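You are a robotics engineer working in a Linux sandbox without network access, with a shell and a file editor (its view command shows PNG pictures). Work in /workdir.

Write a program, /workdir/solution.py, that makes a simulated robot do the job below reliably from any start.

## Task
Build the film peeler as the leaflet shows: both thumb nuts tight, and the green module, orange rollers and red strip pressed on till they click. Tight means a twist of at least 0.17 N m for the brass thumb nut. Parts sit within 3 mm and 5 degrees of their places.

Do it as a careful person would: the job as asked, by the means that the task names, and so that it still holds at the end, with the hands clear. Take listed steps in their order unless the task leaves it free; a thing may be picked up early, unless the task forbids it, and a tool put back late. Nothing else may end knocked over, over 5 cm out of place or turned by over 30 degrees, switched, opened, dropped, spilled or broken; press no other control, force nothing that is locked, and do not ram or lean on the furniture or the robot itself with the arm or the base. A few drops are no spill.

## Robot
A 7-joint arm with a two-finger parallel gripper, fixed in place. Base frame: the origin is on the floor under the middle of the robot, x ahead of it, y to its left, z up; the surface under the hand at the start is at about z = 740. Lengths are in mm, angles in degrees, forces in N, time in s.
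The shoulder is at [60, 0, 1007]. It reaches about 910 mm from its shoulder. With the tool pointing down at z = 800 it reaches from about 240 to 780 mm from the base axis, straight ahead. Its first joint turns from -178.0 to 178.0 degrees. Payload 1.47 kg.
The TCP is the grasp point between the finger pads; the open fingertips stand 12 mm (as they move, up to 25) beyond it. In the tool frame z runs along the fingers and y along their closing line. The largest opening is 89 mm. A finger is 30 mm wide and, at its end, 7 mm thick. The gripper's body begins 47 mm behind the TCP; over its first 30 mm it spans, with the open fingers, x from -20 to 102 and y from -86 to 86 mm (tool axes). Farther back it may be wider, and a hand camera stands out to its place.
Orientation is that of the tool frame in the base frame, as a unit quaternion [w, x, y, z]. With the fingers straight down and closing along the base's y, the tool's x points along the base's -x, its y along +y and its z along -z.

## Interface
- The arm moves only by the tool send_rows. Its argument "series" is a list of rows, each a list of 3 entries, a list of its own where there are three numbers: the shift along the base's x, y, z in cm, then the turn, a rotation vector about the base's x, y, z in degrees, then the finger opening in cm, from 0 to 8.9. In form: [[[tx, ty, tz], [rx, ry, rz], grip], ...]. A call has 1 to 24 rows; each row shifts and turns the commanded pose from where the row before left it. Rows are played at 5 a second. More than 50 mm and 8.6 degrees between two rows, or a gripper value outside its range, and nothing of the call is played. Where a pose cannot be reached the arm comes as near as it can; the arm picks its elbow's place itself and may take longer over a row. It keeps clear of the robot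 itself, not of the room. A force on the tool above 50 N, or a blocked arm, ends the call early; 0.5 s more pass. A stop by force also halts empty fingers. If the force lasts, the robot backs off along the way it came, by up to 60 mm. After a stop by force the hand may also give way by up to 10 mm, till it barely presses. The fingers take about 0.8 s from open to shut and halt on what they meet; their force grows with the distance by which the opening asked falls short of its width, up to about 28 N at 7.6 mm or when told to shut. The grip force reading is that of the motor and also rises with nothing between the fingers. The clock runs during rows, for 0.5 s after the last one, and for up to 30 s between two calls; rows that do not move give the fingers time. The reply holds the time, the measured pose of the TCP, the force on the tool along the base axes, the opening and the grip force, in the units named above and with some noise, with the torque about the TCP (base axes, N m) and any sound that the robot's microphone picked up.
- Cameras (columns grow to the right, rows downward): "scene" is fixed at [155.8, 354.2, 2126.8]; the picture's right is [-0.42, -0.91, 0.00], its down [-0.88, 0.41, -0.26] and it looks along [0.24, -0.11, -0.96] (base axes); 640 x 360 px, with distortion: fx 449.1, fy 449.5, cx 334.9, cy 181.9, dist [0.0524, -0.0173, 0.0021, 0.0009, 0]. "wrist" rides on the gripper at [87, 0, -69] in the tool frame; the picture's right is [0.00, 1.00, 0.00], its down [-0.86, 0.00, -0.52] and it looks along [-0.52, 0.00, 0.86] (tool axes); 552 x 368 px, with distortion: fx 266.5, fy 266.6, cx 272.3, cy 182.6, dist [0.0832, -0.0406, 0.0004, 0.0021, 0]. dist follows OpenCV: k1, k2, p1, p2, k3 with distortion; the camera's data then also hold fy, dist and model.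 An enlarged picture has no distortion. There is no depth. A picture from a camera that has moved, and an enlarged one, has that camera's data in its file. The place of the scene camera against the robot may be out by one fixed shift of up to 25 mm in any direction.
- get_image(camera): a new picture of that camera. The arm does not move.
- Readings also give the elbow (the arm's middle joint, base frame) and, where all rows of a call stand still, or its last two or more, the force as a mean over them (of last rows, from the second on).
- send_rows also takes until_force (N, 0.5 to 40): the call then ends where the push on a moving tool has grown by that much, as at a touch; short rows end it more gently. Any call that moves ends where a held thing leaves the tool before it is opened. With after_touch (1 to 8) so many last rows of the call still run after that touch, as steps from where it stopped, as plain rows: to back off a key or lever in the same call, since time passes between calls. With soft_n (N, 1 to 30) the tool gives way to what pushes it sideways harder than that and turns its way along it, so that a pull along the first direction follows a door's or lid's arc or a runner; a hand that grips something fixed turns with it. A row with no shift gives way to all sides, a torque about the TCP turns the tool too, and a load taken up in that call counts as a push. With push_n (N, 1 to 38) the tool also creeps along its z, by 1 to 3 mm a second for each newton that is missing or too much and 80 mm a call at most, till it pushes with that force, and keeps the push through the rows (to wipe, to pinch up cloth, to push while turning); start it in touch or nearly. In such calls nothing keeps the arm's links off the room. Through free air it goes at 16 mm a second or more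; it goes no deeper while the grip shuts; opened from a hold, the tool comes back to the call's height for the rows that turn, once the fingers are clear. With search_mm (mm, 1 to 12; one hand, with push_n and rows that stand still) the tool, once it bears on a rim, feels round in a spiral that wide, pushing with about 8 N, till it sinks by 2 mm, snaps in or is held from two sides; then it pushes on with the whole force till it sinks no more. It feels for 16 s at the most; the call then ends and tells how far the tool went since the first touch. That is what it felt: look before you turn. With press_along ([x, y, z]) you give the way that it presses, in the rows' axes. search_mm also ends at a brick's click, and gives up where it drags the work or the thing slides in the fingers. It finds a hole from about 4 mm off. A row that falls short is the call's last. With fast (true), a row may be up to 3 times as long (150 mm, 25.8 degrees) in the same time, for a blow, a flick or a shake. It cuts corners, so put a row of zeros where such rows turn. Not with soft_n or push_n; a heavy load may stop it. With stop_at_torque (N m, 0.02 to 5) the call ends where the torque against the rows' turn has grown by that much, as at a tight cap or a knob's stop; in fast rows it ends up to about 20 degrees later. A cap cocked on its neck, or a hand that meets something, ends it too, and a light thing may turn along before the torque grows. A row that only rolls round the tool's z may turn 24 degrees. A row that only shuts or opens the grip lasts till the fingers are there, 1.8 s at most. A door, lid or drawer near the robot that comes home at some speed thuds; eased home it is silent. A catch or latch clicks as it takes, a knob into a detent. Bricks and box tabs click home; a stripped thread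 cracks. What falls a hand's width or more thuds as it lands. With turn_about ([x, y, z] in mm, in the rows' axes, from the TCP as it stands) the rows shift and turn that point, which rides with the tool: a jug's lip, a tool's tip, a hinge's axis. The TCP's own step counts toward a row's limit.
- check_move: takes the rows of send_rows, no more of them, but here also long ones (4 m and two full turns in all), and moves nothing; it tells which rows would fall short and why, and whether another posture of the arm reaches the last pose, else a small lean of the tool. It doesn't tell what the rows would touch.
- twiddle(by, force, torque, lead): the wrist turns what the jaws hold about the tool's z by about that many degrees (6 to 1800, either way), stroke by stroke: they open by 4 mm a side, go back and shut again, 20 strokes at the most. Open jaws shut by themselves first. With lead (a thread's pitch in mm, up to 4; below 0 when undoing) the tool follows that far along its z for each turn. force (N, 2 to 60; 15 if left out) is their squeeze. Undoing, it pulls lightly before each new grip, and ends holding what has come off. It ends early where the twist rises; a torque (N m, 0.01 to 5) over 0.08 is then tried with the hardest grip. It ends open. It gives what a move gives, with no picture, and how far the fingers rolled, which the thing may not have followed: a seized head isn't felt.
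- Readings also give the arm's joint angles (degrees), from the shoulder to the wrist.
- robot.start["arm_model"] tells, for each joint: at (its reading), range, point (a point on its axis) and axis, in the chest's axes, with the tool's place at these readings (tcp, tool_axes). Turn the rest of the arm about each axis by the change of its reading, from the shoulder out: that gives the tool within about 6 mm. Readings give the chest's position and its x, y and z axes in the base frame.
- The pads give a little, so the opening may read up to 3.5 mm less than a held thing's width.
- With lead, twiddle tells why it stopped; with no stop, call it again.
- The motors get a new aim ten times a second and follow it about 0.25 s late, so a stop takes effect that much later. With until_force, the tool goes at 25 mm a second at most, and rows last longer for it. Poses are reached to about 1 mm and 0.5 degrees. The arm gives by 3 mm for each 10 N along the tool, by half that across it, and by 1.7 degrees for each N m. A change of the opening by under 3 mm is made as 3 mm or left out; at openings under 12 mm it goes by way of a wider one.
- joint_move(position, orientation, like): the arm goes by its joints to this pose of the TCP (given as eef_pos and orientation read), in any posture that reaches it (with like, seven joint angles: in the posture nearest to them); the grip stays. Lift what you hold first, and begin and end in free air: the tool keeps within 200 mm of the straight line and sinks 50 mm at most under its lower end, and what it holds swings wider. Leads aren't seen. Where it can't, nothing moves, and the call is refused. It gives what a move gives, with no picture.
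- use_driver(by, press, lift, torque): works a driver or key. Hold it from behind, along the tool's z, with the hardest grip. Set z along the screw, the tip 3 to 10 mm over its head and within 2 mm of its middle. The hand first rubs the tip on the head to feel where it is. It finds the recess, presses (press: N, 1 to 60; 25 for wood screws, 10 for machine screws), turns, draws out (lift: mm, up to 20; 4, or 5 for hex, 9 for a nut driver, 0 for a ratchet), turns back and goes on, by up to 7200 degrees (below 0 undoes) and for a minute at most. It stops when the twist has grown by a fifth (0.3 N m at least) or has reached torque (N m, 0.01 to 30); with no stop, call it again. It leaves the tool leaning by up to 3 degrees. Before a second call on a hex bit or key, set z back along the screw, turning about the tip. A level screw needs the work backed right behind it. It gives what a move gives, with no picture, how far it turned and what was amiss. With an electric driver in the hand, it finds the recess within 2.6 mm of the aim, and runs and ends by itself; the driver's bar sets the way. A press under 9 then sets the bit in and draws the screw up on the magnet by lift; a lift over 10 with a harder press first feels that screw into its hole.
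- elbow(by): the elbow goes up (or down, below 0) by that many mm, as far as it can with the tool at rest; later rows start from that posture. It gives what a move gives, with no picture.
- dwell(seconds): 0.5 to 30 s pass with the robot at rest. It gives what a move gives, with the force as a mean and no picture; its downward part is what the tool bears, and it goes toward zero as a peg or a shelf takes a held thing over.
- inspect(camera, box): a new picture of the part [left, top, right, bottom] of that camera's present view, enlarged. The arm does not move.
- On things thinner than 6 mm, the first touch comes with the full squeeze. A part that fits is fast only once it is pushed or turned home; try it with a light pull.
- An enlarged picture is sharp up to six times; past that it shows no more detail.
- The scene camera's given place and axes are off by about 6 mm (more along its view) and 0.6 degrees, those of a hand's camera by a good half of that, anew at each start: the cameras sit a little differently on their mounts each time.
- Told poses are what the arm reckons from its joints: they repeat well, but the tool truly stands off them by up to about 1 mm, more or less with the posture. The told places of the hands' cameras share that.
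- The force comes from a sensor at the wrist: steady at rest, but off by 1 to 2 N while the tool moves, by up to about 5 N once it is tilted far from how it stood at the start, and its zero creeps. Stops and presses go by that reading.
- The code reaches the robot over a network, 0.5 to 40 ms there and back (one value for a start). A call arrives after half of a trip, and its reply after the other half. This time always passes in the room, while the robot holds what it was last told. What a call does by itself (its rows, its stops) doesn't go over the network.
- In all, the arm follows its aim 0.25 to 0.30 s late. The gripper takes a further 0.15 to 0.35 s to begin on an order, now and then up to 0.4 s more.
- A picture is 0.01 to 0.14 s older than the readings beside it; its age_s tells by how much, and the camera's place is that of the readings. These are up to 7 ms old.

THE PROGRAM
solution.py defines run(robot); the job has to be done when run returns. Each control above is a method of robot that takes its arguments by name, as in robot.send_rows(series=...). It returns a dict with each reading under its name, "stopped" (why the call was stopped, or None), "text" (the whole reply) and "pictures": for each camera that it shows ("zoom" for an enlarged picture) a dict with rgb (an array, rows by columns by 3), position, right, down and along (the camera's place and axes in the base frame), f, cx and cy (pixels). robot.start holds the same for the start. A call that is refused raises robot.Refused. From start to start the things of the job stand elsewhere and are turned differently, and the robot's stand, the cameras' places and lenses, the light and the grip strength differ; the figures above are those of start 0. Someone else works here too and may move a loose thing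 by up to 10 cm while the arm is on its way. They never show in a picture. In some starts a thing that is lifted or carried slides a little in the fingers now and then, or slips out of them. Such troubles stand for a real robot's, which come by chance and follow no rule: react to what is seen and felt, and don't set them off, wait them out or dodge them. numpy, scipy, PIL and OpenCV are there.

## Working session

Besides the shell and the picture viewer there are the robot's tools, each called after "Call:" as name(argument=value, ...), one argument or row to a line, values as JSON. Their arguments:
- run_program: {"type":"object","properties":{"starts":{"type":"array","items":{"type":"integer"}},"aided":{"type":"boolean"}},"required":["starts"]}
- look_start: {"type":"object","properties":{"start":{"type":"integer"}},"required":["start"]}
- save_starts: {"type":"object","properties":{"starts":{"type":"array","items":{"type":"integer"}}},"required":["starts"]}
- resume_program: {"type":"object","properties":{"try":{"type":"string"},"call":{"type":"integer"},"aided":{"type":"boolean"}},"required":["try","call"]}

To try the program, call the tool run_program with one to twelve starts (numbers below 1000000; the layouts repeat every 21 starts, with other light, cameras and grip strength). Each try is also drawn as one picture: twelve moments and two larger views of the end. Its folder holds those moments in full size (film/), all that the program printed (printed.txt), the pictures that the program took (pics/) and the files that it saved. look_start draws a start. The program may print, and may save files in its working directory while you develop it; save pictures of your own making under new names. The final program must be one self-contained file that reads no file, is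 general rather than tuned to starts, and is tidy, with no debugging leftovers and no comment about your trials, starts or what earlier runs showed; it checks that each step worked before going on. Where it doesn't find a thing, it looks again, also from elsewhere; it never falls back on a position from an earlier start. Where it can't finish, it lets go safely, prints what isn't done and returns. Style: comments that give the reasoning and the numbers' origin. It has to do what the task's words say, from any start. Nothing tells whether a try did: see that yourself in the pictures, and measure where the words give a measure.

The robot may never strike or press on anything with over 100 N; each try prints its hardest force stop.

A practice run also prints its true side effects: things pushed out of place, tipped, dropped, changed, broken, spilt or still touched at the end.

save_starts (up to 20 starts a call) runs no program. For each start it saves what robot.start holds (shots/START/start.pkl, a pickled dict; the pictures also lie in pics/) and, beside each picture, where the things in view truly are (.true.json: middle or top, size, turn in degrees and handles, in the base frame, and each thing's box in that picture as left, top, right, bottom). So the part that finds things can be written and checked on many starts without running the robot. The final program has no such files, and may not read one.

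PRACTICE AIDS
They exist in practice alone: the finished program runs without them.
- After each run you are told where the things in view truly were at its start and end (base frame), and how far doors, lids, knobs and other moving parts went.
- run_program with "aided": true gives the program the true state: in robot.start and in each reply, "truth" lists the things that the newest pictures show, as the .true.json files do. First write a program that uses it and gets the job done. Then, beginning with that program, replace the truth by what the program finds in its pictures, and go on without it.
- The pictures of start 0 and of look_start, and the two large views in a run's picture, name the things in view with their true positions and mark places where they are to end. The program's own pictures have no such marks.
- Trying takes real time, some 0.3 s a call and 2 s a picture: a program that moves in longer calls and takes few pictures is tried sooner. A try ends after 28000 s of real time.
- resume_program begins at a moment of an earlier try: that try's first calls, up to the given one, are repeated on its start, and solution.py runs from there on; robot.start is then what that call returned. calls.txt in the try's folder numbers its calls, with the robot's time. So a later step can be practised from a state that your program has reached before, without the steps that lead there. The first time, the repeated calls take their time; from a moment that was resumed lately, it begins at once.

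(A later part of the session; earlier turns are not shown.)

```bash
cd /workdir; cat src/a_geom.py src/b_parts.py
```

```text
import itertools
import re
from dataclasses import dataclass, replace
from functools import cached_property, lru_cache

import cv2
import numpy as np
from scipy.optimize import least_squares
from scipy.spatial.transform import Rotation


# ---------------------------------------------------------------------------
# Poses are 4 x 4 matrices; lengths are in mm, angles in degrees.
# ---------------------------------------------------------------------------

def pose(at=(0, 0, 0), rot=None):
    matrix = np.eye(4)
    matrix[:3, 3] = at
    if rot is not None:
        matrix[:3, :3] = rot
    return matrix


def spin(vector):
    """Rotation matrix of a rotation vector in degrees."""
    return cv2.Rodrigues(np.radians(np.asarray(vector, float)))[0]


def turn_of(rot):
    """Rotation vector, in degrees, of a rotation matrix."""
    return Rotation.from_matrix(rot).as_rotvec(degrees=True)


def flat(x, y, z, yaw=0.0):
    return pose((x, y, z), spin((0, 0, yaw)))


def nudge(six):
    """Pose of a shift and a rotation vector."""
    return pose(six[:3], spin(six[3:]))


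def inv(matrix):
    rot = matrix[:3, :3].T
    return pose(-rot @ matrix[:3, 3], rot)


def apply(matrix, points):
    return np.asarray(points, float) @ matrix[:3, :3].T + matrix[:3, 3]


def yaw_of(matrix):
    return np.degrees(np.arctan2(matrix[1, 0], matrix[0, 0]))


def lean_of(matrix):
    """Angle between a pose's z and the z of the frame that it is given in."""
    return np.degrees(np.arccos(np.clip(matrix[2, 2], -1, 1)))


def angle_between(one, other):
    """The turn that leads from one pose to the other."""
    cosine = ((one[:3, :3] * other[:3, :3]).sum() - 1) / 2
    return np.degrees(np.arccos(np.clip(cosine, -1, 1)))


def apart(one, other):
    return norm(one[:3, 3] - other[:3, 3])


def wrap(angle, period=360.0):
    return (angle + period / 2) % period - period / 2


def norm(vector):
    return float(np.linalg.norm(vector))


def unit(vector):
    return vector / max(norm(vector), 1e-9)


# ---------------------------------------------------------------------------
# Shapes: convex solids (what hides and what collides) and edges (what is seen).
# ---------------------------------------------------------------------------

def rectangle(x, y, width, depth):
    return np.array([[-1, -1], [1, -1], [1, 1], [-1, 1]]) * [width / 2, depth / 2] + [x, y]


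def polygon(x, y, radius, sides):
    angles = (np.arange(sides) + 0.5) * 2 * np.pi / sides
    return np.c_[np.cos(angles), np.sin(angles)] * radius + [x, y]


# Directions spread evenly over the sphere, about 15 degrees apart (a Fibonacci spiral).
DIRECTIONS = np.array([spin((0, 0, 137.508 * i)) @ (np.sqrt(1 - z * z), 0, z)
                       for i, z in enumerate(np.linspace(-0.995, 0.995, 200))])


class Solid:
    """A convex outline (counter-clockwise) drawn up from z0 to z1."""

    def __init__(self, outline, z0, z1, colour):
        outline = np.asarray(outline, float)
        self.colour = colour
        self.corners = np.vstack([np.c_[outline, np.full(len(outline), z)] for z in (z0, z1)])
        sides = np.roll(outline, -1, 0) - outline
        outward = np.c_[sides[:, 1], -sides[:, 0]] / np.linalg.norm(sides, axis=1)[:, None]
        self.normals = np.vstack([np.c_[outward, np.zeros(len(outline))], [0, 0, -1], [0, 0, 1]])
        self.offsets = np.r_[(outward * outline).sum(1), -z0, z1]

    def wire(self, step):
        """Points along all edges."""
        low, high = np.split(self.corners, 2)
        ends = zip(np.vstack([low, high, low]),
                   np.vstack([np.roll(low, 1, 0), np.roll(high, 1, 0), high]))
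        return np.vstack([np.linspace(a, b, int(norm(b - a) / step) + 1, endpoint=False)
                          for a, b in ends])

    def gap(self, points):
        """Roughly the points' distances from the solid; below 0 inside."""
        return (points @ self.normals.T - self.offsets).max(1)

    def hides(self, points, eye, margin):
        """Which sight lines from the points to the eye cross the solid, grown by margin."""
        start = points @ self.normals.T - (self.offsets + margin)
        rate = (eye - points) @ self.normals.T
        cut = -start / np.where(np.abs(rate) < 1e-9, 1e-9, rate)
        enter = np.where(rate <= -1e-9, cut, 0).max(1)
        leave = np.where(rate > -1e-9, cut, 1).min(1)
        return enter < leave


class Shape:
    """Solids and edges of one thing; z = 0 is the face that it stands on."""

    def __init__(self, step=2.0):
        self.step = step
        self.solids, self.shafts = [], []
        self.points, self.tangents = np.zeros((0, 3)), np.zeros((0, 3))

    def _add(self, points, tangents):
        self.points = np.vstack([self.points, points])
        self.tangents = np.vstack([self.tangents, np.broadcast_to(tangents, points.shape)])

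    def line(self, a, b, trim=1.0):
        """A straight edge, less trim at both ends, where corners are rounded or blurred."""
        a, b = np.asarray(a, float), np.asarray(b, float)
        length = norm(b - a)
        count = max(1, int((length - 2 * trim) / self.step + 0.63))
        along = trim + (np.arange(count) + 0.5) / count * (length - 2 * trim)
        self._add(a + along[:, None] * (b - a) / length, (b - a) / length)

    def rim(self, outline, z, trim=1.0):
        for a, b in zip(outline, np.roll(outline, -1, 0)):
            self.line([*a, z], [*b, z], trim)

    def circle(self, x, y, radius, *heights):
        count = 12 if radius < 3.7 else 24
        spokes = polygon(0, 0, 1, count)
        for z in heights:
            self._add(np.c_[spokes * radius + [x, y], np.full(count, z)],
                      np.c_[-spokes[:, 1], spokes[:, 0], np.zeros(count)])

    def block(self, outline, z0, z1, colour, rims=(), uprights=False, trim=1.0):
        self.solids.append(Solid(outline, z0, z1, colour))
        for z in rims:
            self.rim(outline, z, trim)
        if uprights:
            for corner in outline:
                self.line([*corner, z0], [*corner, z1])

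    def drum(self, x, y, radius, z0, z1, colour, rims=(), flanks=True):
        self.solids.append(Solid(polygon(x, y, radius, 12), z0, z1, colour))
        self.circle(x, y, radius, *rims)
        if flanks:
            self.shafts.append((x, y, radius, z0, z1))

    def edges(self, eye):
        """Points and tangents of all edges, with the drums' flanks as seen from eye."""
        points, tangents = [self.points], [self.tangents]
        for x, y, radius, z0, z1 in self.shafts:
            distance = norm(eye[:2] - [x, y])
            if distance < 3 * radius:
                continue
            count = max(1, int((z1 - z0) / self.step - 0.37))
            heights = z0 + 1 + (np.arange(count) + 0.5) / count * (z1 - z0 - 2)
            for side in (-1, 1):
                angle = np.arctan2(eye[1] - y, eye[0] - x) + side * np.arccos(radius / distance)
                foot = [x + radius * np.cos(angle), y + radius * np.sin(angle)]
                points.append(np.c_[np.tile(foot, (count, 1)), heights])
                tangents.append(np.tile([0.0, 0.0, 1.0], (count, 1)))
        return np.vstack(points), np.vstack(tangents)

    def hides(self, points, eye, margin):
        hidden = np.zeros(len(points), bool)
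        for solid in self.solids:
            hidden |= solid.hides(points, eye, margin)
        return hidden

    def gap(self, points):
        return min((solid.gap(points).min() for solid in self.solids if len(points)),
                   default=np.inf)

    @cached_property
    def corners(self):
        return np.vstack([solid.corners for solid in self.solids])

    @cached_property
    def wire(self):
        return np.vstack([solid.wire(2 * self.step) for solid in self.solids])

    @cached_property
    def filling(self):
        """Some 40 points spread through the solids, mostly near their faces."""
        random = np.random.default_rng(0)
        volumes = np.array([np.ptp(solid.corners, axis=0).prod() for solid in self.solids])
        chosen = [self.solids[i].corners for i in random.choice(len(volumes), 40, p=volumes / volumes.sum())]
        return np.array([random.dirichlet(np.full(len(c), 1.2 / len(c))) @ c for c in chosen])

    @cached_property
    def aspects(self):
        """For each of DIRECTIONS, 80 edge points that show from there, and their tangents."""
        table = []
        for eye in 300 * DIRECTIONS:
            points, tangents = self.edges(eye)
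            seen = np.flatnonzero(~self.hides(points, eye, -0.3))
            seen = seen[np.linspace(0, len(seen) - 1, 80).astype(int)]
            table.append((points[seen], tangents[seen]))
        return np.array(table).swapaxes(0, 1)

    @cached_property
    def bounds(self):
        return self.corners.min(0), self.corners.max(0)

    @cached_property
    def size(self):
        return self.bounds[1] - self.bounds[0]


def distance(a, b, limit=20.0):
    """The gap between two bodies, each a shape and its pose, as far as it is under limit."""
    gaps = [limit]
    for (one, place), (other, frame) in ((a, b), (b, a)):
        points = apply(inv(frame) @ place, one.wire)
        low, high = other.bounds
        gaps.append(other.gap(points[((points > low - limit) & (points < high + limit)).all(1)]))
    return min(gaps)


# ---------------------------------------------------------------------------
# The peeler. Its frame lies in the middle of the base plate's top, with x from
# lane 1 to lane 4 and y towards the plug. Every part is described in the axes
# that it has once fitted. Sizes were measured in enlarged pictures.
# ---------------------------------------------------------------------------

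PLATE = 16.0                                    # the plate's top above the table
LANES = 36.7 * np.array([-1.5, -0.5, 0.5, 1.5])
POST_Y, PIN_TOP, POST_TOP = 5.55, 56.7, 28.0
STUDS, STUD_Y, STUD_TOP = (-90.0, 90.0), -36.9, 43.7
PLUG_Y, PLUG_TOP = 43.05, 7.0
FRAME_Y, FRAME_TOP = -26.6, 12.0
SHAFT_Y, SHAFT_TOP = 8.0, 34.0


def base_shape():
    shape = Shape(3.0)
    shape.block(rectangle(0, 0, 210, 116), -PLATE, -1, "pale")
    shape.rim(rectangle(0, 0, 211.5, 117.45), -1.15, trim=3)        # the edge is rounded
    for x in LANES:
        shape.drum(x, POST_Y, 8.2, 0, POST_TOP - 8, None, flanks=False)
        shape.drum(x, POST_Y, 7.55, POST_TOP - 8, POST_TOP, None, rims=[POST_TOP], flanks=False)
        shape.drum(x, POST_Y, 2.9, POST_TOP, PIN_TOP - 1.5, None)
    for x in STUDS:
        shape.drum(x, STUD_Y, 2.95, 0, STUD_TOP - 1.5, None)
        shape.circle(np.sign(x) * 96.15, 49.1, 2.9, -0.5)
    plug = np.array([[-15.95, -4.6], [15.95, -4.6], [19.7, 4.6], [-19.7, 4.6]]) + [0, PLUG_Y]
    shape.block(plug, 0, PLUG_TOP, "black", rims=[PLUG_TOP])
    return shape


def module_shape():
    shape = Shape()
    shape.block(rectangle(0, 0, 49.6, 21.65), 0, 12, "black", rims=[1.5])
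    shape.block(rectangle(0, 0, 49.5, 24.35), 12, 14, "green", rims=[14], trim=2)
    shape.block(rectangle(-2.5, 0, 12.9, 10.4), 14, 16, "black", rims=[16])
    shape.drum(14.8, 0, 5.95, 14, 18.75, "brass", rims=[18.75], flanks=False)
    shape.drum(14.8, 0, 5.25, 18.75, 20, "brass", rims=[20], flanks=False)
    shape.drum(-16.8, 2, 3.95, 14, 19.6, None, rims=[19.6], flanks=False)
    return shape


def frame_shape():
    shape = Shape(2.5)
    sides = [-100.6, *(x + side * 9.7 for x in LANES for side in (-1, 1)), 100.6]
    for left, right in zip(sides[::2], sides[1::2]):
        shape.block(rectangle((left + right) / 2, 0, right - left, 43.3), 0, FRAME_TOP, "black")
    for y in (-19.15, 19.15):
        shape.block(rectangle(0, y, 201.2, 5), 0, FRAME_TOP, "black")
    for z in (0.5, FRAME_TOP):
        shape.rim(rectangle(0, 0, 201.2, 43.3), z, trim=4)
        for x in LANES:
            shape.rim(rectangle(x, 0, 19.4, 33.3), z, trim=2)
    for x in (-89.4, 89.4):
        shape.drum(x, -9.5, 8.8, FRAME_TOP, 24, "black", rims=[24])
        shape.circle(x, -9.5, 3.7, 0, 24)
    return shape


def servo_shape():
    shape = Shape()
    outline = rectangle(0, 0, 17.9, 31.1)
    shape.block(outline, 0, 4.5, "black", rims=[0, 4.5])
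    shape.block(outline, 4.5, 23.95, "blue", rims=[23.95], uprights=True)
    for x in (-9, 9):                                               # the labels
        corners = np.c_[np.full(4, x), rectangle(0, 11.6, 24, 10)]
        for a, b in zip(corners, np.roll(corners, -1, 0)):
            shape.line(a, b)
    shape.drum(0, SHAFT_Y, 6.95, 23.95, 27.3, "blue", rims=[27.3])
    shape.drum(0, SHAFT_Y, 2.7, 27.3, SHAFT_TOP, "brass", rims=[SHAFT_TOP])
    return shape


def bar_shape():
    shape = Shape(2.5)
    shape.block(rectangle(0, 0, 197, 13.6), 0, 8, "steel", rims=[0, 8], trim=2)
    for x in (-89.5, 89.5):
        shape.circle(x, 0, 3.7, 0, 8)
    return shape


def nut_shape():
    shape = Shape()
    shape.drum(0, 0, 7.2, 0, 5.1, "brass", rims=[0.3])
    shape.drum(0, 0, 12.2, 5.1, 14, "brass", rims=[5.1, 14])
    shape.circle(0, 0, 3.2, 14)
    shape.circle(0, 0, 3.5, 0)
    return shape


def pinch_shape():
    shape = Shape()
    shape.drum(0, 0, 10, 0, 2, "pale", rims=[0], flanks=False)
    shape.drum(0, 0, 12.9, 2, 11.25, "black", rims=[2, 11.25])
    shape.drum(0, 0, 10, 11.25, 12.1, "pale", rims=[12.1], flanks=False)
    shape.drum(0, 0, 7.5, 12.1, 21, "pale", rims=[21])
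    shape.circle(0, 0, 3.3, 0, 21)
    return shape


def drive_shape():
    shape = Shape()
    shape.drum(0, 0, 10.4, 0, 12.2, "orange", rims=[0.4, 12.2])
    shape.drum(0, 0, 6.95, 12.2, 19.8, "orange", rims=[19.8])
    shape.drum(0, 0, 6.05, 19.8, 21, "orange", rims=[21], flanks=False)
    shape.circle(0, 0, 3.1, 0)
    return shape


def strip_shape():
    shape = Shape(2.5)
    shape.block(rectangle(0, 0, 132.4, 13.9), 0, 10, "red", rims=[0, 10], trim=2)
    for x in LANES:
        shape.circle(x, 0, 3.65, 0)
    return shape


X, Y, Z = np.eye(3)


@dataclass(eq=False)
class Hold:
    """Two opposite faces to grip a part by, in the part's axes."""
    width: float
    at: tuple                   # a point midway between them
    axis: np.ndarray            # the closing line
    slack: float = 5.0          # room left beside each pad when open


@dataclass(eq=False)
class Kind:
    name: str
    shape: Shape
    colour: str                 # the colour that it is found by
    period: float               # it looks the same after this turn; 0 if it is round
    seats: tuple = ()           # where it belongs on the peeler
    mouth: float = 0.0          # its underside's height where it first meets its pin or pocket
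    hold: Hold = None           # for fitting it, from straight above, with the fingertips at "at"
    spares: tuple = ()          # for fetching it from an awkward place or turning it upright
    clicks: bool = False


def along(width, z, axis):
    """Holds across a long part: in its middle and towards either end."""
    return [Hold(width, (x, 0, z), axis) for x in (0, -28, 28, -56, 56)]


BASE = Kind("base", base_shape(), "pale", 360)
MODULE = Kind(
    "green module", module_shape(), "green", 360, [(0, PLUG_Y + 0.8, 0)], PLUG_TOP,
    Hold(49.6, (0, 0, 4), X), [Hold(49.6, (0, 0, 9), X), Hold(24.3, (0, 0, 11), Y)], clicks=True)
# Across its width the frame cannot be fitted, as a finger would land on the posts;
# so the fingers go into the two middle pockets and take the web between them.
FRAME = Kind(
    "frame", frame_shape(), "black", 360, [(0, FRAME_Y, 0)], STUD_TOP,
    Hold(17.3, (0, 0, 2.5), X, slack=3),
    along(43.3, 8, Y) + [Hold(17.3, (x, 0, 8), X, slack=3) for x in (0, -36.7, 36.7)])
# The tips stay above the frame, and the shaft faces the camera.
SERVO = Kind(
    "servo", servo_shape(), "blue", 360, [(x, FRAME_Y, 0) for x in LANES], FRAME_TOP,
    Hold(17.9, (0, 0, 13.5), X, slack=3.5), [Hold(17.9, (0, 0, 13), X), Hold(31.1, (0, 0, 13), Y)])
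BAR = Kind(
    "clamp bar", bar_shape(), "steel", 180, [(0, STUD_Y, 24)], STUD_TOP,
    Hold(13.6, (0, 0, 3), Y, slack=3), along(13.6, 5.5, Y) + along(8, 4, Z))
NUT = Kind(
    "thumb nut", nut_shape(), "brass", 0, [(x, STUD_Y, 32) for x in STUDS], STUD_TOP,
    Hold(24.4, (0, 0, 4), X), [Hold(24.4, (0, 0, 9), X), Hold(14, (0, 0, 7), Z)])
# The rollers are fitted by their hubs, since the fingers find no room between their rims.
PINCH = Kind(
    "pinch roller", pinch_shape(), "black", 0, [(x, POST_Y, POST_TOP) for x in LANES], PIN_TOP,
    Hold(15, (0, 0, 13.6), X, slack=3.5),
    [Hold(25.8, (0, 0, 7), X), Hold(15, (0, 0, 17.5), X), Hold(21, (0, 0, 10.5), Z)])
# Held 3.5 mm off centre, so that the pads' back edges clear the pinch roller.
DRIVE = Kind(
    "orange roller", drive_shape(), "orange", 0,
    [(x, FRAME_Y + SHAFT_Y, 28.8) for x in LANES], SHAFT_TOP,
    Hold(13.9, (0, -3.5, 13.6), X, slack=3.5),
    [Hold(20.8, (0, 0, 7), X), Hold(13.9, (0, 0, 17.5), X), Hold(21, (0, 0, 10.5), Z)], clicks=True)
STRIP = Kind(
    "red strip", strip_shape(), "red", 180, [(0, POST_Y, 50)], PIN_TOP,
    Hold(13.9, (0, 0, 2.5), Y, slack=3.5), along(13.9, 6, Y) + along(10, 5, Z), clicks=True)
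LEAFLET_ORDER = (MODULE, FRAME, SERVO, BAR, NUT, PINCH, DRIVE, STRIP)


@dataclass(eq=False)
class Thing:
    kind: Kind
    pose: np.ndarray
    score: float = 1.0          # how well the pictures bear it out, 0 to 1
    edges: int = 1              # how many edge points that rests on

    @property
    def evidence(self):
        """Of two attitudes with one outline, the one that also explains the holes has more."""
        return self.score + 0.3 * np.log(self.edges)

    @property
    def body(self):
        return self.kind.shape, self.pose

    @property
    def corners(self):
        return apply(self.pose, self.kind.shape.corners)

    @property
    def middle(self):
        return apply(self.pose, np.mean(self.kind.shape.bounds, axis=0))


def resting_face(kind, down):
    """The face that a part falls on when let go with down (in its own axes) pointing down:
    the one through which the plumb line from its middle leaves it."""
    axes = (X, Y, Z) if kind.period else (unit(down * [1, 1, 0] + 1e-6 * X), Z)
    face = max(axes, key=lambda axis: abs(axis @ down) / norm(axis * kind.shape.size))
    return face * np.sign(face @ down)


def settled(thing):
    """The thing, turned about its middle till it lies on a face."""
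    down, middle = -thing.pose[2, :3], np.mean(thing.kind.shape.bounds, axis=0)
    face = resting_face(thing.kind, down)
    turn = unit(np.cross(face, down)) * np.degrees(np.arccos(min(1, face @ down)))
    if thing.kind is BAR and face[2] > 0:       # it is the same either way up
        return settled(replace(thing, pose=thing.pose @ pose(2 * middle, spin(180 * X))))
    return replace(thing, pose=thing.pose @ pose(middle, spin(turn)) @ pose(-middle))
```

```bash
cd /workdir; cat src/c_hand.py src/d_vision.py
```

```text
# ---------------------------------------------------------------------------
# The hand, in the tool's axes, as measured in pictures of it.
# ---------------------------------------------------------------------------

WIDEST = 89.0
PAD = 15.0                                      # half a finger's width
DOWN = np.diag([1.0, -1.0, -1.0])               # fingers down, the camera on the +x side
MOUNT = pose((86.6, 0, -68), np.array(          # the wrist camera's nominal place
    [[0, 1, 0], [-0.8561, 0, -0.5168], [-0.5168, 0, 0.8561]]).T)


def fingertip(gap):
    """How far the tips stand beyond the TCP: they swing on 55 mm links, from 12 to 25 mm."""
    return np.sqrt(55 ** 2 - (gap / 2 - 9) ** 2) - 30.04


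def attitude(heading, tilt=0.0):
    """The tool pointing down, its x along heading, then tipped so that it points that way."""
    return spin((0, 0, heading)) @ spin((0, -tilt, 0)) @ DOWN


def heading_of(tool):
    """Read from the closing line, which tilting leaves level."""
    return np.degrees(np.arctan2(tool[0, 1], -tool[1, 1]))


@lru_cache(maxsize=None)
def finger_shape(gap):
    shape, tip = Shape(), fingertip(gap)
    # Pad, its backing, the knuckle and two steps of the link: width, y from the pad's face, z.
    for width, inner, outer, top, bottom in ((2 * PAD, 0, 7, 38, 0), (18, 0, 14, 38, 7),
                                             (30, 0, 22, 70, 36), (16, 0, 37, 60, 46),
                                             (16, 0, 52, 100, 57)):
        for side in (-1, 1):
            middle = side * (gap / 2 + (inner + outer) / 2)
            shape.block(rectangle(0, middle, width, outer - inner), tip - top, tip - bottom, None)
    return shape


@lru_cache(maxsize=None)
def hand_shape(gap):
    shape = Shape(2.5)
    shape.solids += finger_shape(gap).solids
    shape.block(rectangle(0, 0, 54, 104), -100, -47, None)      # body
    shape.block(rectangle(0, 0, 80, 110), -190, -100, None)     # body and flange
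    shape.block(rectangle(-43, 0, 28, 50), -121, -82, None)     # the box at its back
    shape.block(rectangle(92, 0, 40, 30), -102, -64, None)      # camera
    shape.block(rectangle(55, 0, 50, 12), -130, -85, None)      # camera stalk
    return shape


# ---------------------------------------------------------------------------
# Pictures: colours find a thing, its edges tell where exactly it is.
# ---------------------------------------------------------------------------

COLOURS = ("table", "pale", "black", "blue", "green", "red", "orange", "brass", "steel", None)


def square(size):
    return np.ones((int(size) | 1, int(size) | 1), np.uint8)


def grow(mask, pixels):
    return cv2.dilate(mask.astype(np.uint8), square(2 * pixels + 1)) > 0


def shrink(mask, pixels):
    return ~grow(~mask, pixels)


class Picture:
    """A picture of the wrist camera; error is how the camera truly sits off its told place."""

    def __init__(self, data, error, gap):
        self.rgb = np.asarray(data["rgb"])
        self.size = np.array(self.rgb.shape[1::-1])
        axes = np.c_[data["right"], data["down"], data["along"]]
        self.told = pose(data["position"], Rotation.from_matrix(axes).as_matrix())
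        self.error = error
        self.tool = self.told @ inv(MOUNT)
        self.fingers = finger_shape(round(gap))
        self.focus = np.array([data["f"], data.get("fy", data["f"])])
        self.centre = np.array([data["cx"], data["cy"]])
        self.dist = np.asarray(data.get("dist", np.zeros(5)), float)
        self.colours = {}

    @property
    def camera(self):
        return self.told @ self.error

    @property
    def eye(self):
        return self.camera[:3, 3]

    def project(self, seen):
        """Pixels of points in the camera's axes; what is far out of view stays out."""
        x, y = np.moveaxis(seen[..., :2] / np.maximum(seen[..., 2:], 1.0), -1, 0)
        if self.dist.any():
            k1, k2, p1, p2, _ = self.dist
            r2 = np.minimum(x * x + y * y, 1.8)
            radial = 1 + k1 * r2 + k2 * r2 * r2
            x, y = (x * radial + 2 * p1 * x * y + p2 * (r2 + 2 * x * x),
                    y * radial + 2 * p2 * x * y + p1 * (r2 + 2 * y * y))
        return np.clip(np.stack([x, y], -1) * self.focus + self.centre, -4000, 4000)

    def pixels(self, points):
        return self.project(apply(inv(self.camera), points))

    def shows(self, pixels, border=0):
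        return ((pixels >= border) & (pixels <= self.size - 1 - border)).all(1)

    def scale(self, point):
        """Pixels per mm at a point."""
        return self.focus[0] / max(apply(inv(self.camera), point)[2], 1.0)

    def onto(self, pixels, z):
        """Where the sight lines through pixels meet the level z."""
        lens = np.diag([*self.focus, 1.0])
        lens[:2, 2] = self.centre
        ideal = cv2.undistortPoints(np.asarray(pixels, float)[:, None], lens, self.dist)[:, 0]
        rays = np.c_[ideal, np.ones(len(ideal))] @ self.camera[:3, :3].T
        return self.eye + rays * ((z - self.eye[2]) / np.minimum(rays[:, 2], -0.05))[:, None]

    def paint(self, *bodies):
        """What bodies on a bare table would look like, as indices into COLOURS."""
        canvas = np.zeros(self.rgb.shape[:2], np.uint8)
        solids = [(apply(place, solid.corners), COLOURS.index(solid.colour))
                  for shape, place in bodies for solid in shape.solids]
        for corners, colour in sorted(solids, key=lambda solid: solid[0][:, 2].mean()):
            hull = cv2.convexHull((self.pixels(corners) * 8).round().astype(np.int32))
            cv2.fillConvexPoly(canvas, hull, colour, shift=3)
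        return canvas

    @cached_property
    def open_view(self):
        """The pixels that the fingers do not cover."""
        return ~grow(self.paint((self.fingers, self.tool)) > 0, 5)

    @cached_property
    def contrast(self):
        """The square root evens out the grain between dark and bright areas."""
        return cv2.GaussianBlur(np.sqrt(self.rgb.astype(np.float32) + 4) * 16, (0, 0), 0.7)

    def tones(self):
        """Redness, blueness and brightness as logarithms, so that shade changes only the last."""
        log = np.log(cv2.GaussianBlur(self.rgb.astype(np.float32), (0, 0), 0.8) + 8)
        return log[..., 0] - log[..., 1], log[..., 2] - log[..., 1], log.mean(2)

    def table_tint(self):
        """The bluish table fills most of a picture taken from above; it is the white reference."""
        red, blue, _ = (tone[self.open_view] for tone in self.tones())
        bluer = blue - red / 2 > np.percentile(blue - red / 2, 50)
        return np.median(red[bluer]), np.median(blue[bluer])

    def sort_colours(self, tint, level):
        """Masks by colour; the limits lie between the tones that the parts show."""
        red, blue, light = self.tones()
        red, blue = red - tint[0], blue - tint[1]
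        cool = cv2.GaussianBlur(blue - red / 2, (0, 0), 1.0)
        strong = np.maximum(np.abs(red), np.abs(blue)) > 0.2
        plain = (np.abs(cool) < 0.036) & (np.abs(red) < 0.07) & self.open_view
        scale = self.focus[0] / (self.eye[2] - level)
        smooth = cv2.medianBlur(light, 5)
        usual = np.percentile(light[plain], 60) if plain.any() else light.max()
        # Shade is soft and wide; black things are dark against their own surroundings.
        around = cv2.morphologyEx(np.minimum(smooth, usual), cv2.MORPH_CLOSE, square(90 * scale))
        dark = light - np.maximum(around, usual - 0.5) < -0.38
        gleam = light - cv2.morphologyEx(smooth, cv2.MORPH_OPEN, square(30 * scale)) > 0.3
        table = plain & ~dark
        grey = ~strong & ~dark & ((cool < -0.036) | gleam)
        wide = cv2.morphologyEx((~table).astype(np.uint8), cv2.MORPH_OPEN, square(32 * scale))
        masks = {
            "table": table,
            "black": dark & ~strong,
            "pale": grey,
            "steel": grey & (wide == 0),
            "blue": blue - red > 0.16,
            "green": (red < -0.12) & (blue < -0.05),
            "red": (red > 0.35) & (blue > -0.38 * red),
            "orange": (red > 0.2) & (blue <= -0.38 * red) & (blue > -2.3 * red),
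            "brass": (blue < -0.3) & (blue <= -2.3 * red) & (red > -0.1),
        }
        self.colours = {name: mask & self.open_view for name, mask in masks.items()}

    def find_edges(self, pixels, normals, span):
        """How far along each normal the best edge within span lies, and how strong it is."""
        steps = np.arange(-span - 1.5, span + 1.51, 0.5)
        tangents = normals[:, ::-1] * [-1, 1]
        line = pixels[:, None] + normals[:, None] * steps[None, :, None]
        profile = np.mean([cv2.remap(self.contrast, (line + side * tangents[:, None]).astype(
            np.float32), None, cv2.INTER_CUBIC, borderMode=cv2.BORDER_REPLICATE)
            for side in (-1.2, 0, 1.2)], axis=0)
        slope = np.linalg.norm(profile[:, 2:] - profile[:, :-2], axis=2)
        before, here, after = slope[:, :-2], slope[:, 1:-1], slope[:, 2:]
        peaks = here * ((here >= after) & (here > before))
        steps = steps[2:-2]
        best = np.arange(len(pixels)), (peaks * np.exp(-(steps / span) ** 2)).argmax(1)
        bend = np.minimum(before[best] - 2 * here[best] + after[best], -1e-3)
        between = np.clip(0.25 * (before[best] - after[best]) / bend, -0.25, 0.25)
        return steps[best[1]] + between, peaks[best]

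    def grain(self, blur):
        """For each pixel the way that the edges run there, as a doubled angle; short if faint."""
        soft = cv2.GaussianBlur(self.contrast, (0, 0), blur)
        dx, dy = (cv2.Sobel(soft, cv2.CV_32F, *order) * blur / 4.8 for order in ((1, 0), (0, 1)))
        energy = (dx * dx + dy * dy).sum(2) + 5.0 ** 2
        return np.dstack([(dx * dx - dy * dy).sum(2), 2 * (dx * dy).sum(2)]) / energy[..., None]


def sample(image, pixels):
    return cv2.remap(image, pixels.astype(np.float32), None, cv2.INTER_LINEAR)


def agreement(grain, pixels, normals):
    """For each row of pixels, the share that lies on edges with these normals."""
    x, y = np.moveaxis(normals, -1, 0)
    wanted = np.stack([x * x - y * y, 2 * x * y], -1) / (x * x + y * y + 1e-9)[..., None]
    return np.maximum((sample(grain, pixels) * wanted).sum(2), 0).mean(1)


def visible_edges(picture, thing, others):
    """The thing's edge points in view: in its own axes, as pixels, and their normals there."""
    shape, camera = thing.kind.shape, inv(picture.camera) @ thing.pose
    eye = inv(camera)[:3, 3]
    points, tangents = shape.edges(eye)
    pixels = picture.project(apply(camera, points))
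    along = picture.project(apply(camera, points + 0.1 * tangents)) - pixels
    length = np.linalg.norm(along, axis=1) + 1e-9
    seen = picture.shows(pixels, 4) & (length > 0.02 * picture.scale(thing.pose[:3, 3]))
    seen[seen] = ~shape.hides(points[seen], eye, -0.3)
    for screen, place in [(picture.fingers, picture.tool)] + [other.body for other in others]:
        relative = inv(place) @ thing.pose
        seen[seen] = ~screen.hides(apply(relative, points[seen]), apply(relative, eye), 0.3)
    return points[seen], pixels[seen], (along[:, ::-1] * [1, -1] / length[:, None])[seen]


def slide_onto_edges(picture, thing, reach, others):
    """The thing shifted sideways, by up to reach, to where its outline matches best."""
    points, pixels, normals = visible_edges(picture, thing, others)
    if len(points) < 8:
        return thing
    middle = apply(thing.pose, points.mean(0))
    scale = picture.scale(middle)
    some = slice(None, None, len(points) // 200 + 1)
    step = max(1.0, scale * max(0.35, reach / 20))
    count = int(np.ceil(reach * scale / step))
    shifts = step * np.array(list(itertools.product(range(-count, count + 1), repeat=2)))
    shift = shifts[agreement(picture.grain(0.6 * step), pixels[some] + shifts[:, None],
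                             normals[some]).argmax()]
    moved = picture.onto(picture.pixels(middle[None]) + shift, middle[2])[0] - middle
    return Thing(thing.kind, pose(moved) @ thing.pose)


def fit(pictures, thing, spread, reach, others=()):
    """Lays the thing's edges on those in the pictures.

    spread tells how far it may well be off along and about each level axis and the upright
    (0: not at all), reach how far off its edges are looked for. The score is the share of its
    visible edges that the pictures show where they should be.
    """
    spread = np.array(spread, float)
    free, pivot = np.flatnonzero(spread), flat(*thing.pose[:3, 3], yaw_of(thing.pose))
    start, six = inv(pivot) @ thing.pose, np.zeros(6)
    if reach > 1.5 and len(pictures) == 1:
        slid = slide_onto_edges(pictures[0], thing, reach, others)
        six[:2] = (inv(pivot) @ slid.pose)[:2, 3] * (spread[:2] > 0)
    score = 0.0
    for span in (0.6 * reach, 0.4 * reach, 1.2, 0.8, 0.5, 0.4):
        thing, matches, count = Thing(thing.kind, pivot @ nudge(six) @ start), [], 0
        for picture in pictures:
            points, pixels, normals = visible_edges(picture, thing, others)
            count += len(points)
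            if len(points):
                scale = picture.scale(apply(thing.pose, points.mean(0)))
                width = max(1.5, min(span, reach) * scale)
                offsets, strength = picture.find_edges(pixels, normals, width)
                good = strength > 4
                # An edge is good to 0.25 pixels, the shapes to 0.1 mm.
                noise = np.hypot(0.25, 0.1 * scale) / np.minimum(1, strength[good] / 20)
                matches.append((picture, points[good], normals[good], noise, width,
                                (pixels + normals * offsets[:, None])[good]))
        if sum(len(match[1]) for match in matches) < 8:
            return Thing(thing.kind, thing.pose, 0.0)

        def misses(six):
            place = pivot @ nudge(six) @ start
            return np.concatenate([((picture.pixels(apply(place, points)) - found) * normals).sum(1)
                                   for picture, points, normals, _, _, found in matches])

        noise = np.concatenate([match[3] for match in matches])
        width = np.concatenate([np.full(len(match[1]), match[4]) for match in matches])
        miss = misses(six)
        slopes = np.array([(misses(six + 1e-3 * np.eye(6)[i]) - miss) * 1e3 for i in free]).T
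        for _ in range(4):
            # Neighbouring points err together, so all count as some 30 separate ones.
            weight = min(1, 30 / len(miss)) / noise ** 2 / (1 + (miss / (0.35 * width)) ** 2)
            prior = 1 / spread[free] ** 2
            change = -np.linalg.solve(slopes.T @ (slopes * weight[:, None]) + np.diag(prior),
                                      slopes.T @ (weight * miss) + prior * six[free])
            six[free] += change
            miss = miss + slopes @ change
        score = (np.abs(miss) < 0.55 * width).sum() / count
    return Thing(thing.kind, pivot @ nudge(six) @ start, score, count)


def likeness(picture, thing):
    """The share of the thing that is in view, and how well the colours in and round it match."""
    painted, colours = picture.paint(thing.body), picture.colours
    whole = painted > 0
    if not whole.any():
        return 0.0, 0.0
    in_view = picture.shows(picture.pixels(thing.corners)).mean() * picture.open_view[whole].mean()
    hits = []
    for colour in {solid.colour for solid in thing.kind.shape.solids} - {None}:
        area = (painted == COLOURS.index(colour)) & picture.open_view
        if area.any():
            hits.append((area.sum() ** 0.5, grow(colours[colour], 1)[area].mean()))
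    ring = grow(whole, 7) & ~grow(whole, 4) & picture.open_view
    if not hits or not ring.any():
        return in_view, 0.0
    weights, shares = zip(*hits)
    return in_view, np.average(shares, weights=weights) * min(1, colours["table"][ring].mean() / 0.6)


def guesses(picture, kind, level):
    """Poses worth trying, for each patch of the kind's colour that is of about its size."""
    length, width = np.sort(kind.shape.size[:2])[::-1]
    top = level + PLATE if kind is BASE else level + 0.6 * kind.shape.size[2]
    joined = cv2.morphologyEx(picture.colours[kind.colour].astype(np.uint8), cv2.MORPH_CLOSE,
                              square(3))
    for contour in cv2.findContours(joined, cv2.RETR_LIST, cv2.CHAIN_APPROX_NONE)[0]:
        if len(contour) < 14 or cv2.contourArea(contour, oriented=True) > 0:
            continue
        spots = picture.onto(contour[:, 0], top)[:, :2].astype(np.float32)
        middle, sides, angle = cv2.minAreaRect(spots)
        angle += 90 * (sides[1] > sides[0])
        spare = 0.7 * kind.shape.size[2] + 8
        if not (0.6 * length < max(sides) < length + spare
                and 0.4 * width < min(sides) < width + spare):
            continue
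        # A long thing may be partly hidden, so it is also laid against either end of the patch.
        missing = (length - max(sides)) / 2
        shifts = (0, -missing, missing) if length > 100 and abs(missing) > 4 else (0,)
        turns = np.arange(0, kind.period or 1, 180 if length > 40 else 30)
        z = level + PLATE if kind is BASE else level
        yield [flat(*middle, z, angle) @ flat(shift, 0, 0, turn)
               for shift in shifts for turn in turns]


def lying(kind):
    """The spread for fitting a thing that lies on the table."""
    return 10, 10, 0, 0, 0, 20 * bool(kind.period)


def detect(picture, kind, level):
    """The things of a kind that stand on the table in a picture."""
    found = []
    for poses in guesses(picture, kind, level):
        if max(likeness(picture, Thing(kind, place))[1] for place in poses[:2] + poses[-2:]) < 0.3:
            continue
        trials = []
        for place in poses:
            thing = fit([picture], Thing(kind, place), lying(kind), 8 if kind is BASE else 4)
            in_view, match = likeness(picture, thing)
            if in_view > 0.6 and match > 0.6 and thing.score > 0.35:
                trials.append(Thing(kind, thing.pose, in_view * (match + thing.score) / 2))
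        found += sorted(trials, key=lambda thing: thing.score)[-1:]
    return found


def unexplained(picture, known):
    """For each colour, its pixels that the known things do not account for."""
    painted = picture.paint(*(thing.body for thing in known))
    painted[painted == COLOURS.index("steel")] = COLOURS.index("pale")
    anything = painted == COLOURS.index(None)
    return {colour: picture.colours[colour] & ~grow(
        anything | (painted == COLOURS.index("pale" if colour == "steel" else colour)), 2)
        for colour in COLOURS[1:-1]}


def likely_poses(pictures, zooms, kind, spot, known, level):
    """Poses near spot, in any attitude, that fill the part's colour and lie along edges.

    A swarm of random poses climbs to ever better ones; each hilltop is returned once.
    """
    shape, middle, patches = kind.shape, np.mean(kind.shape.bounds, axis=0), []
    for picture in pictures:
        new = unexplained(picture, known)
        own = shrink(grow(new[kind.colour], 8), 8)              # bridges labels and hubs
        # A point may be hidden behind something else, but it cannot lie before bare table.
        patch = np.max([0.3 * ~picture.colours["table"], 0.55 * np.any([*new.values()], 0), own], 0)
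        patches.append(sum(cv2.GaussianBlur(patch, (0, 0), blur) for blur in (1, 7)) / 2)
    grains = [sum(zoom.grain(max(0.8, blur * zoom.scale(spot))) for blur in (0.3, 0.8)) / 2
              for zoom in zooms]

    def merit(turns, places):
        rots, total = turns.as_matrix().transpose(0, 2, 1), 0
        cloud = (shape.filling - middle) @ rots + places[:, None]
        for picture, patch, zoom, grain in zip(pictures, patches, zooms, grains):
            aspect = (turns.inv().apply(zoom.eye - places) @ DIRECTIONS.T).argmax(1)
            points, tangents = shape.aspects[:, aspect]
            points = (points - middle) @ rots + places[:, None]
            pixels = zoom.pixels(points)
            normals = (zoom.pixels(points + tangents @ rots) - pixels)[..., ::-1] * [1, -1]
            total += sample(patch, picture.pixels(cloud)).mean(1) + agreement(grain, pixels, normals)
        return total / len(pictures) - 0.04 * np.maximum(0, level - cloud[..., 2].min(1))

    # Most things come to rest on a face, so every other pose starts on one and only turns on it.
    random, count = np.random.default_rng(0), 600
    quaternions, freedom = random.normal(size=(count, 4)), np.ones((count, 3))
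    quaternions[::2] = np.resize(Rotation.create_group("O").as_quat(), (count // 2, 4))
    freedom[::2] = Z
    turns = Rotation.from_rotvec(random.uniform(-4, 4, (count, 1)) * Z) * Rotation.from_quat(quaternions)
    places = spot + random.normal(size=(count, 3)) * [5, 5, 10]
    merits = merit(turns, places)
    for step in np.geomspace(1, 0.06, 120):
        new_turns = Rotation.from_rotvec(random.normal(size=(count, 3)) * freedom * 0.35 * step) * turns
        new_places = places + random.normal(size=(count, 3)) * 6 * step
        new_merits = merit(new_turns, new_places)
        better = (new_merits > merits)[:, None]
        turns = Rotation.from_quat(np.where(better, new_turns.as_quat(), turns.as_quat()))
        places, merits = np.where(better, new_places, places), np.maximum(merits, new_merits)
    found = []
    for index in np.argsort(-merits)[:count // 3]:
        place = pose(places[index], turns[index].as_matrix()) @ pose(-middle)
        thing = Thing(kind, place, merits[index])
        if not any(alike(thing, other) for other in found):
            found.append(thing)
    return found


def alike(one, other, shift=8.0, turn=30.0):
    """Whether two readings of a part are the same within limits, given its symmetry."""
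    relative, period = inv(one.pose) @ other.pose, one.kind.period
    return (norm(one.middle - other.middle) < shift and lean_of(relative) < turn
            and (not period or abs(wrap(yaw_of(relative), period)) < turn))


def locate(pictures, zooms, kind, spot, known, level):
    """A part that lies anyhow near spot, from pictures from several sides, or None."""
    near = [thing for thing in known if norm(thing.middle - spot) < 220]
    sight = unit(np.mean([unit(zoom.eye - spot) for zoom in zooms], axis=0))
    found = []
    for guess in likely_poses(pictures, zooms, kind, spot, known, level)[:10]:
        thing = fit(zooms, guess, (3, 3, 3, 15, 15, 15), 4, near)
        thing = fit(zooms, thing, (3, 3, 3, 15, 15, 15), 2, near)
        # The views disagree by up to a millimetre, so each judges after a small shift of its own.
        thing.score = np.mean([fit([zoom], thing, np.ones(6), 1.5, near).score for zoom in zooms])
        # Lean and depth are the least sure: what is nearly flat, or on the table, is taken to be so.
        rest = settled(thing)
        if np.abs(rest.corners - thing.corners).max() < 2.5:
            thing = rest
        sunk = level - thing.corners[:, 2].min()
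        if sunk > -3:
            thing.pose = pose(sight * sunk / sight[2]) @ thing.pose
        note("   c", guess.middle - spot, round(lean_of(guess.pose)), round(guess.score, 2), "->", thing.middle - spot, round(lean_of(thing.pose)), round(thing.score, 2), thing.edges, round(thing.evidence + guess.score / 2, 2))
        if thing.score > 0.55 and sunk < 9 and not any(coincide(thing, other) for other in near):
            found.append((thing.evidence + guess.score / 2, thing))
    return max(found, key=lambda pair: pair[0])[1] if found else None


def coincide(thing, other):
    """Whether a reading is that of a known thing, or lies in one (a 3 mm pin may run through it)."""
    return (other.kind is thing.kind and norm(other.middle - thing.middle) < 8
            or other.kind.shape.gap(apply(inv(other.pose), thing.middle[None])) < -3.2)
```

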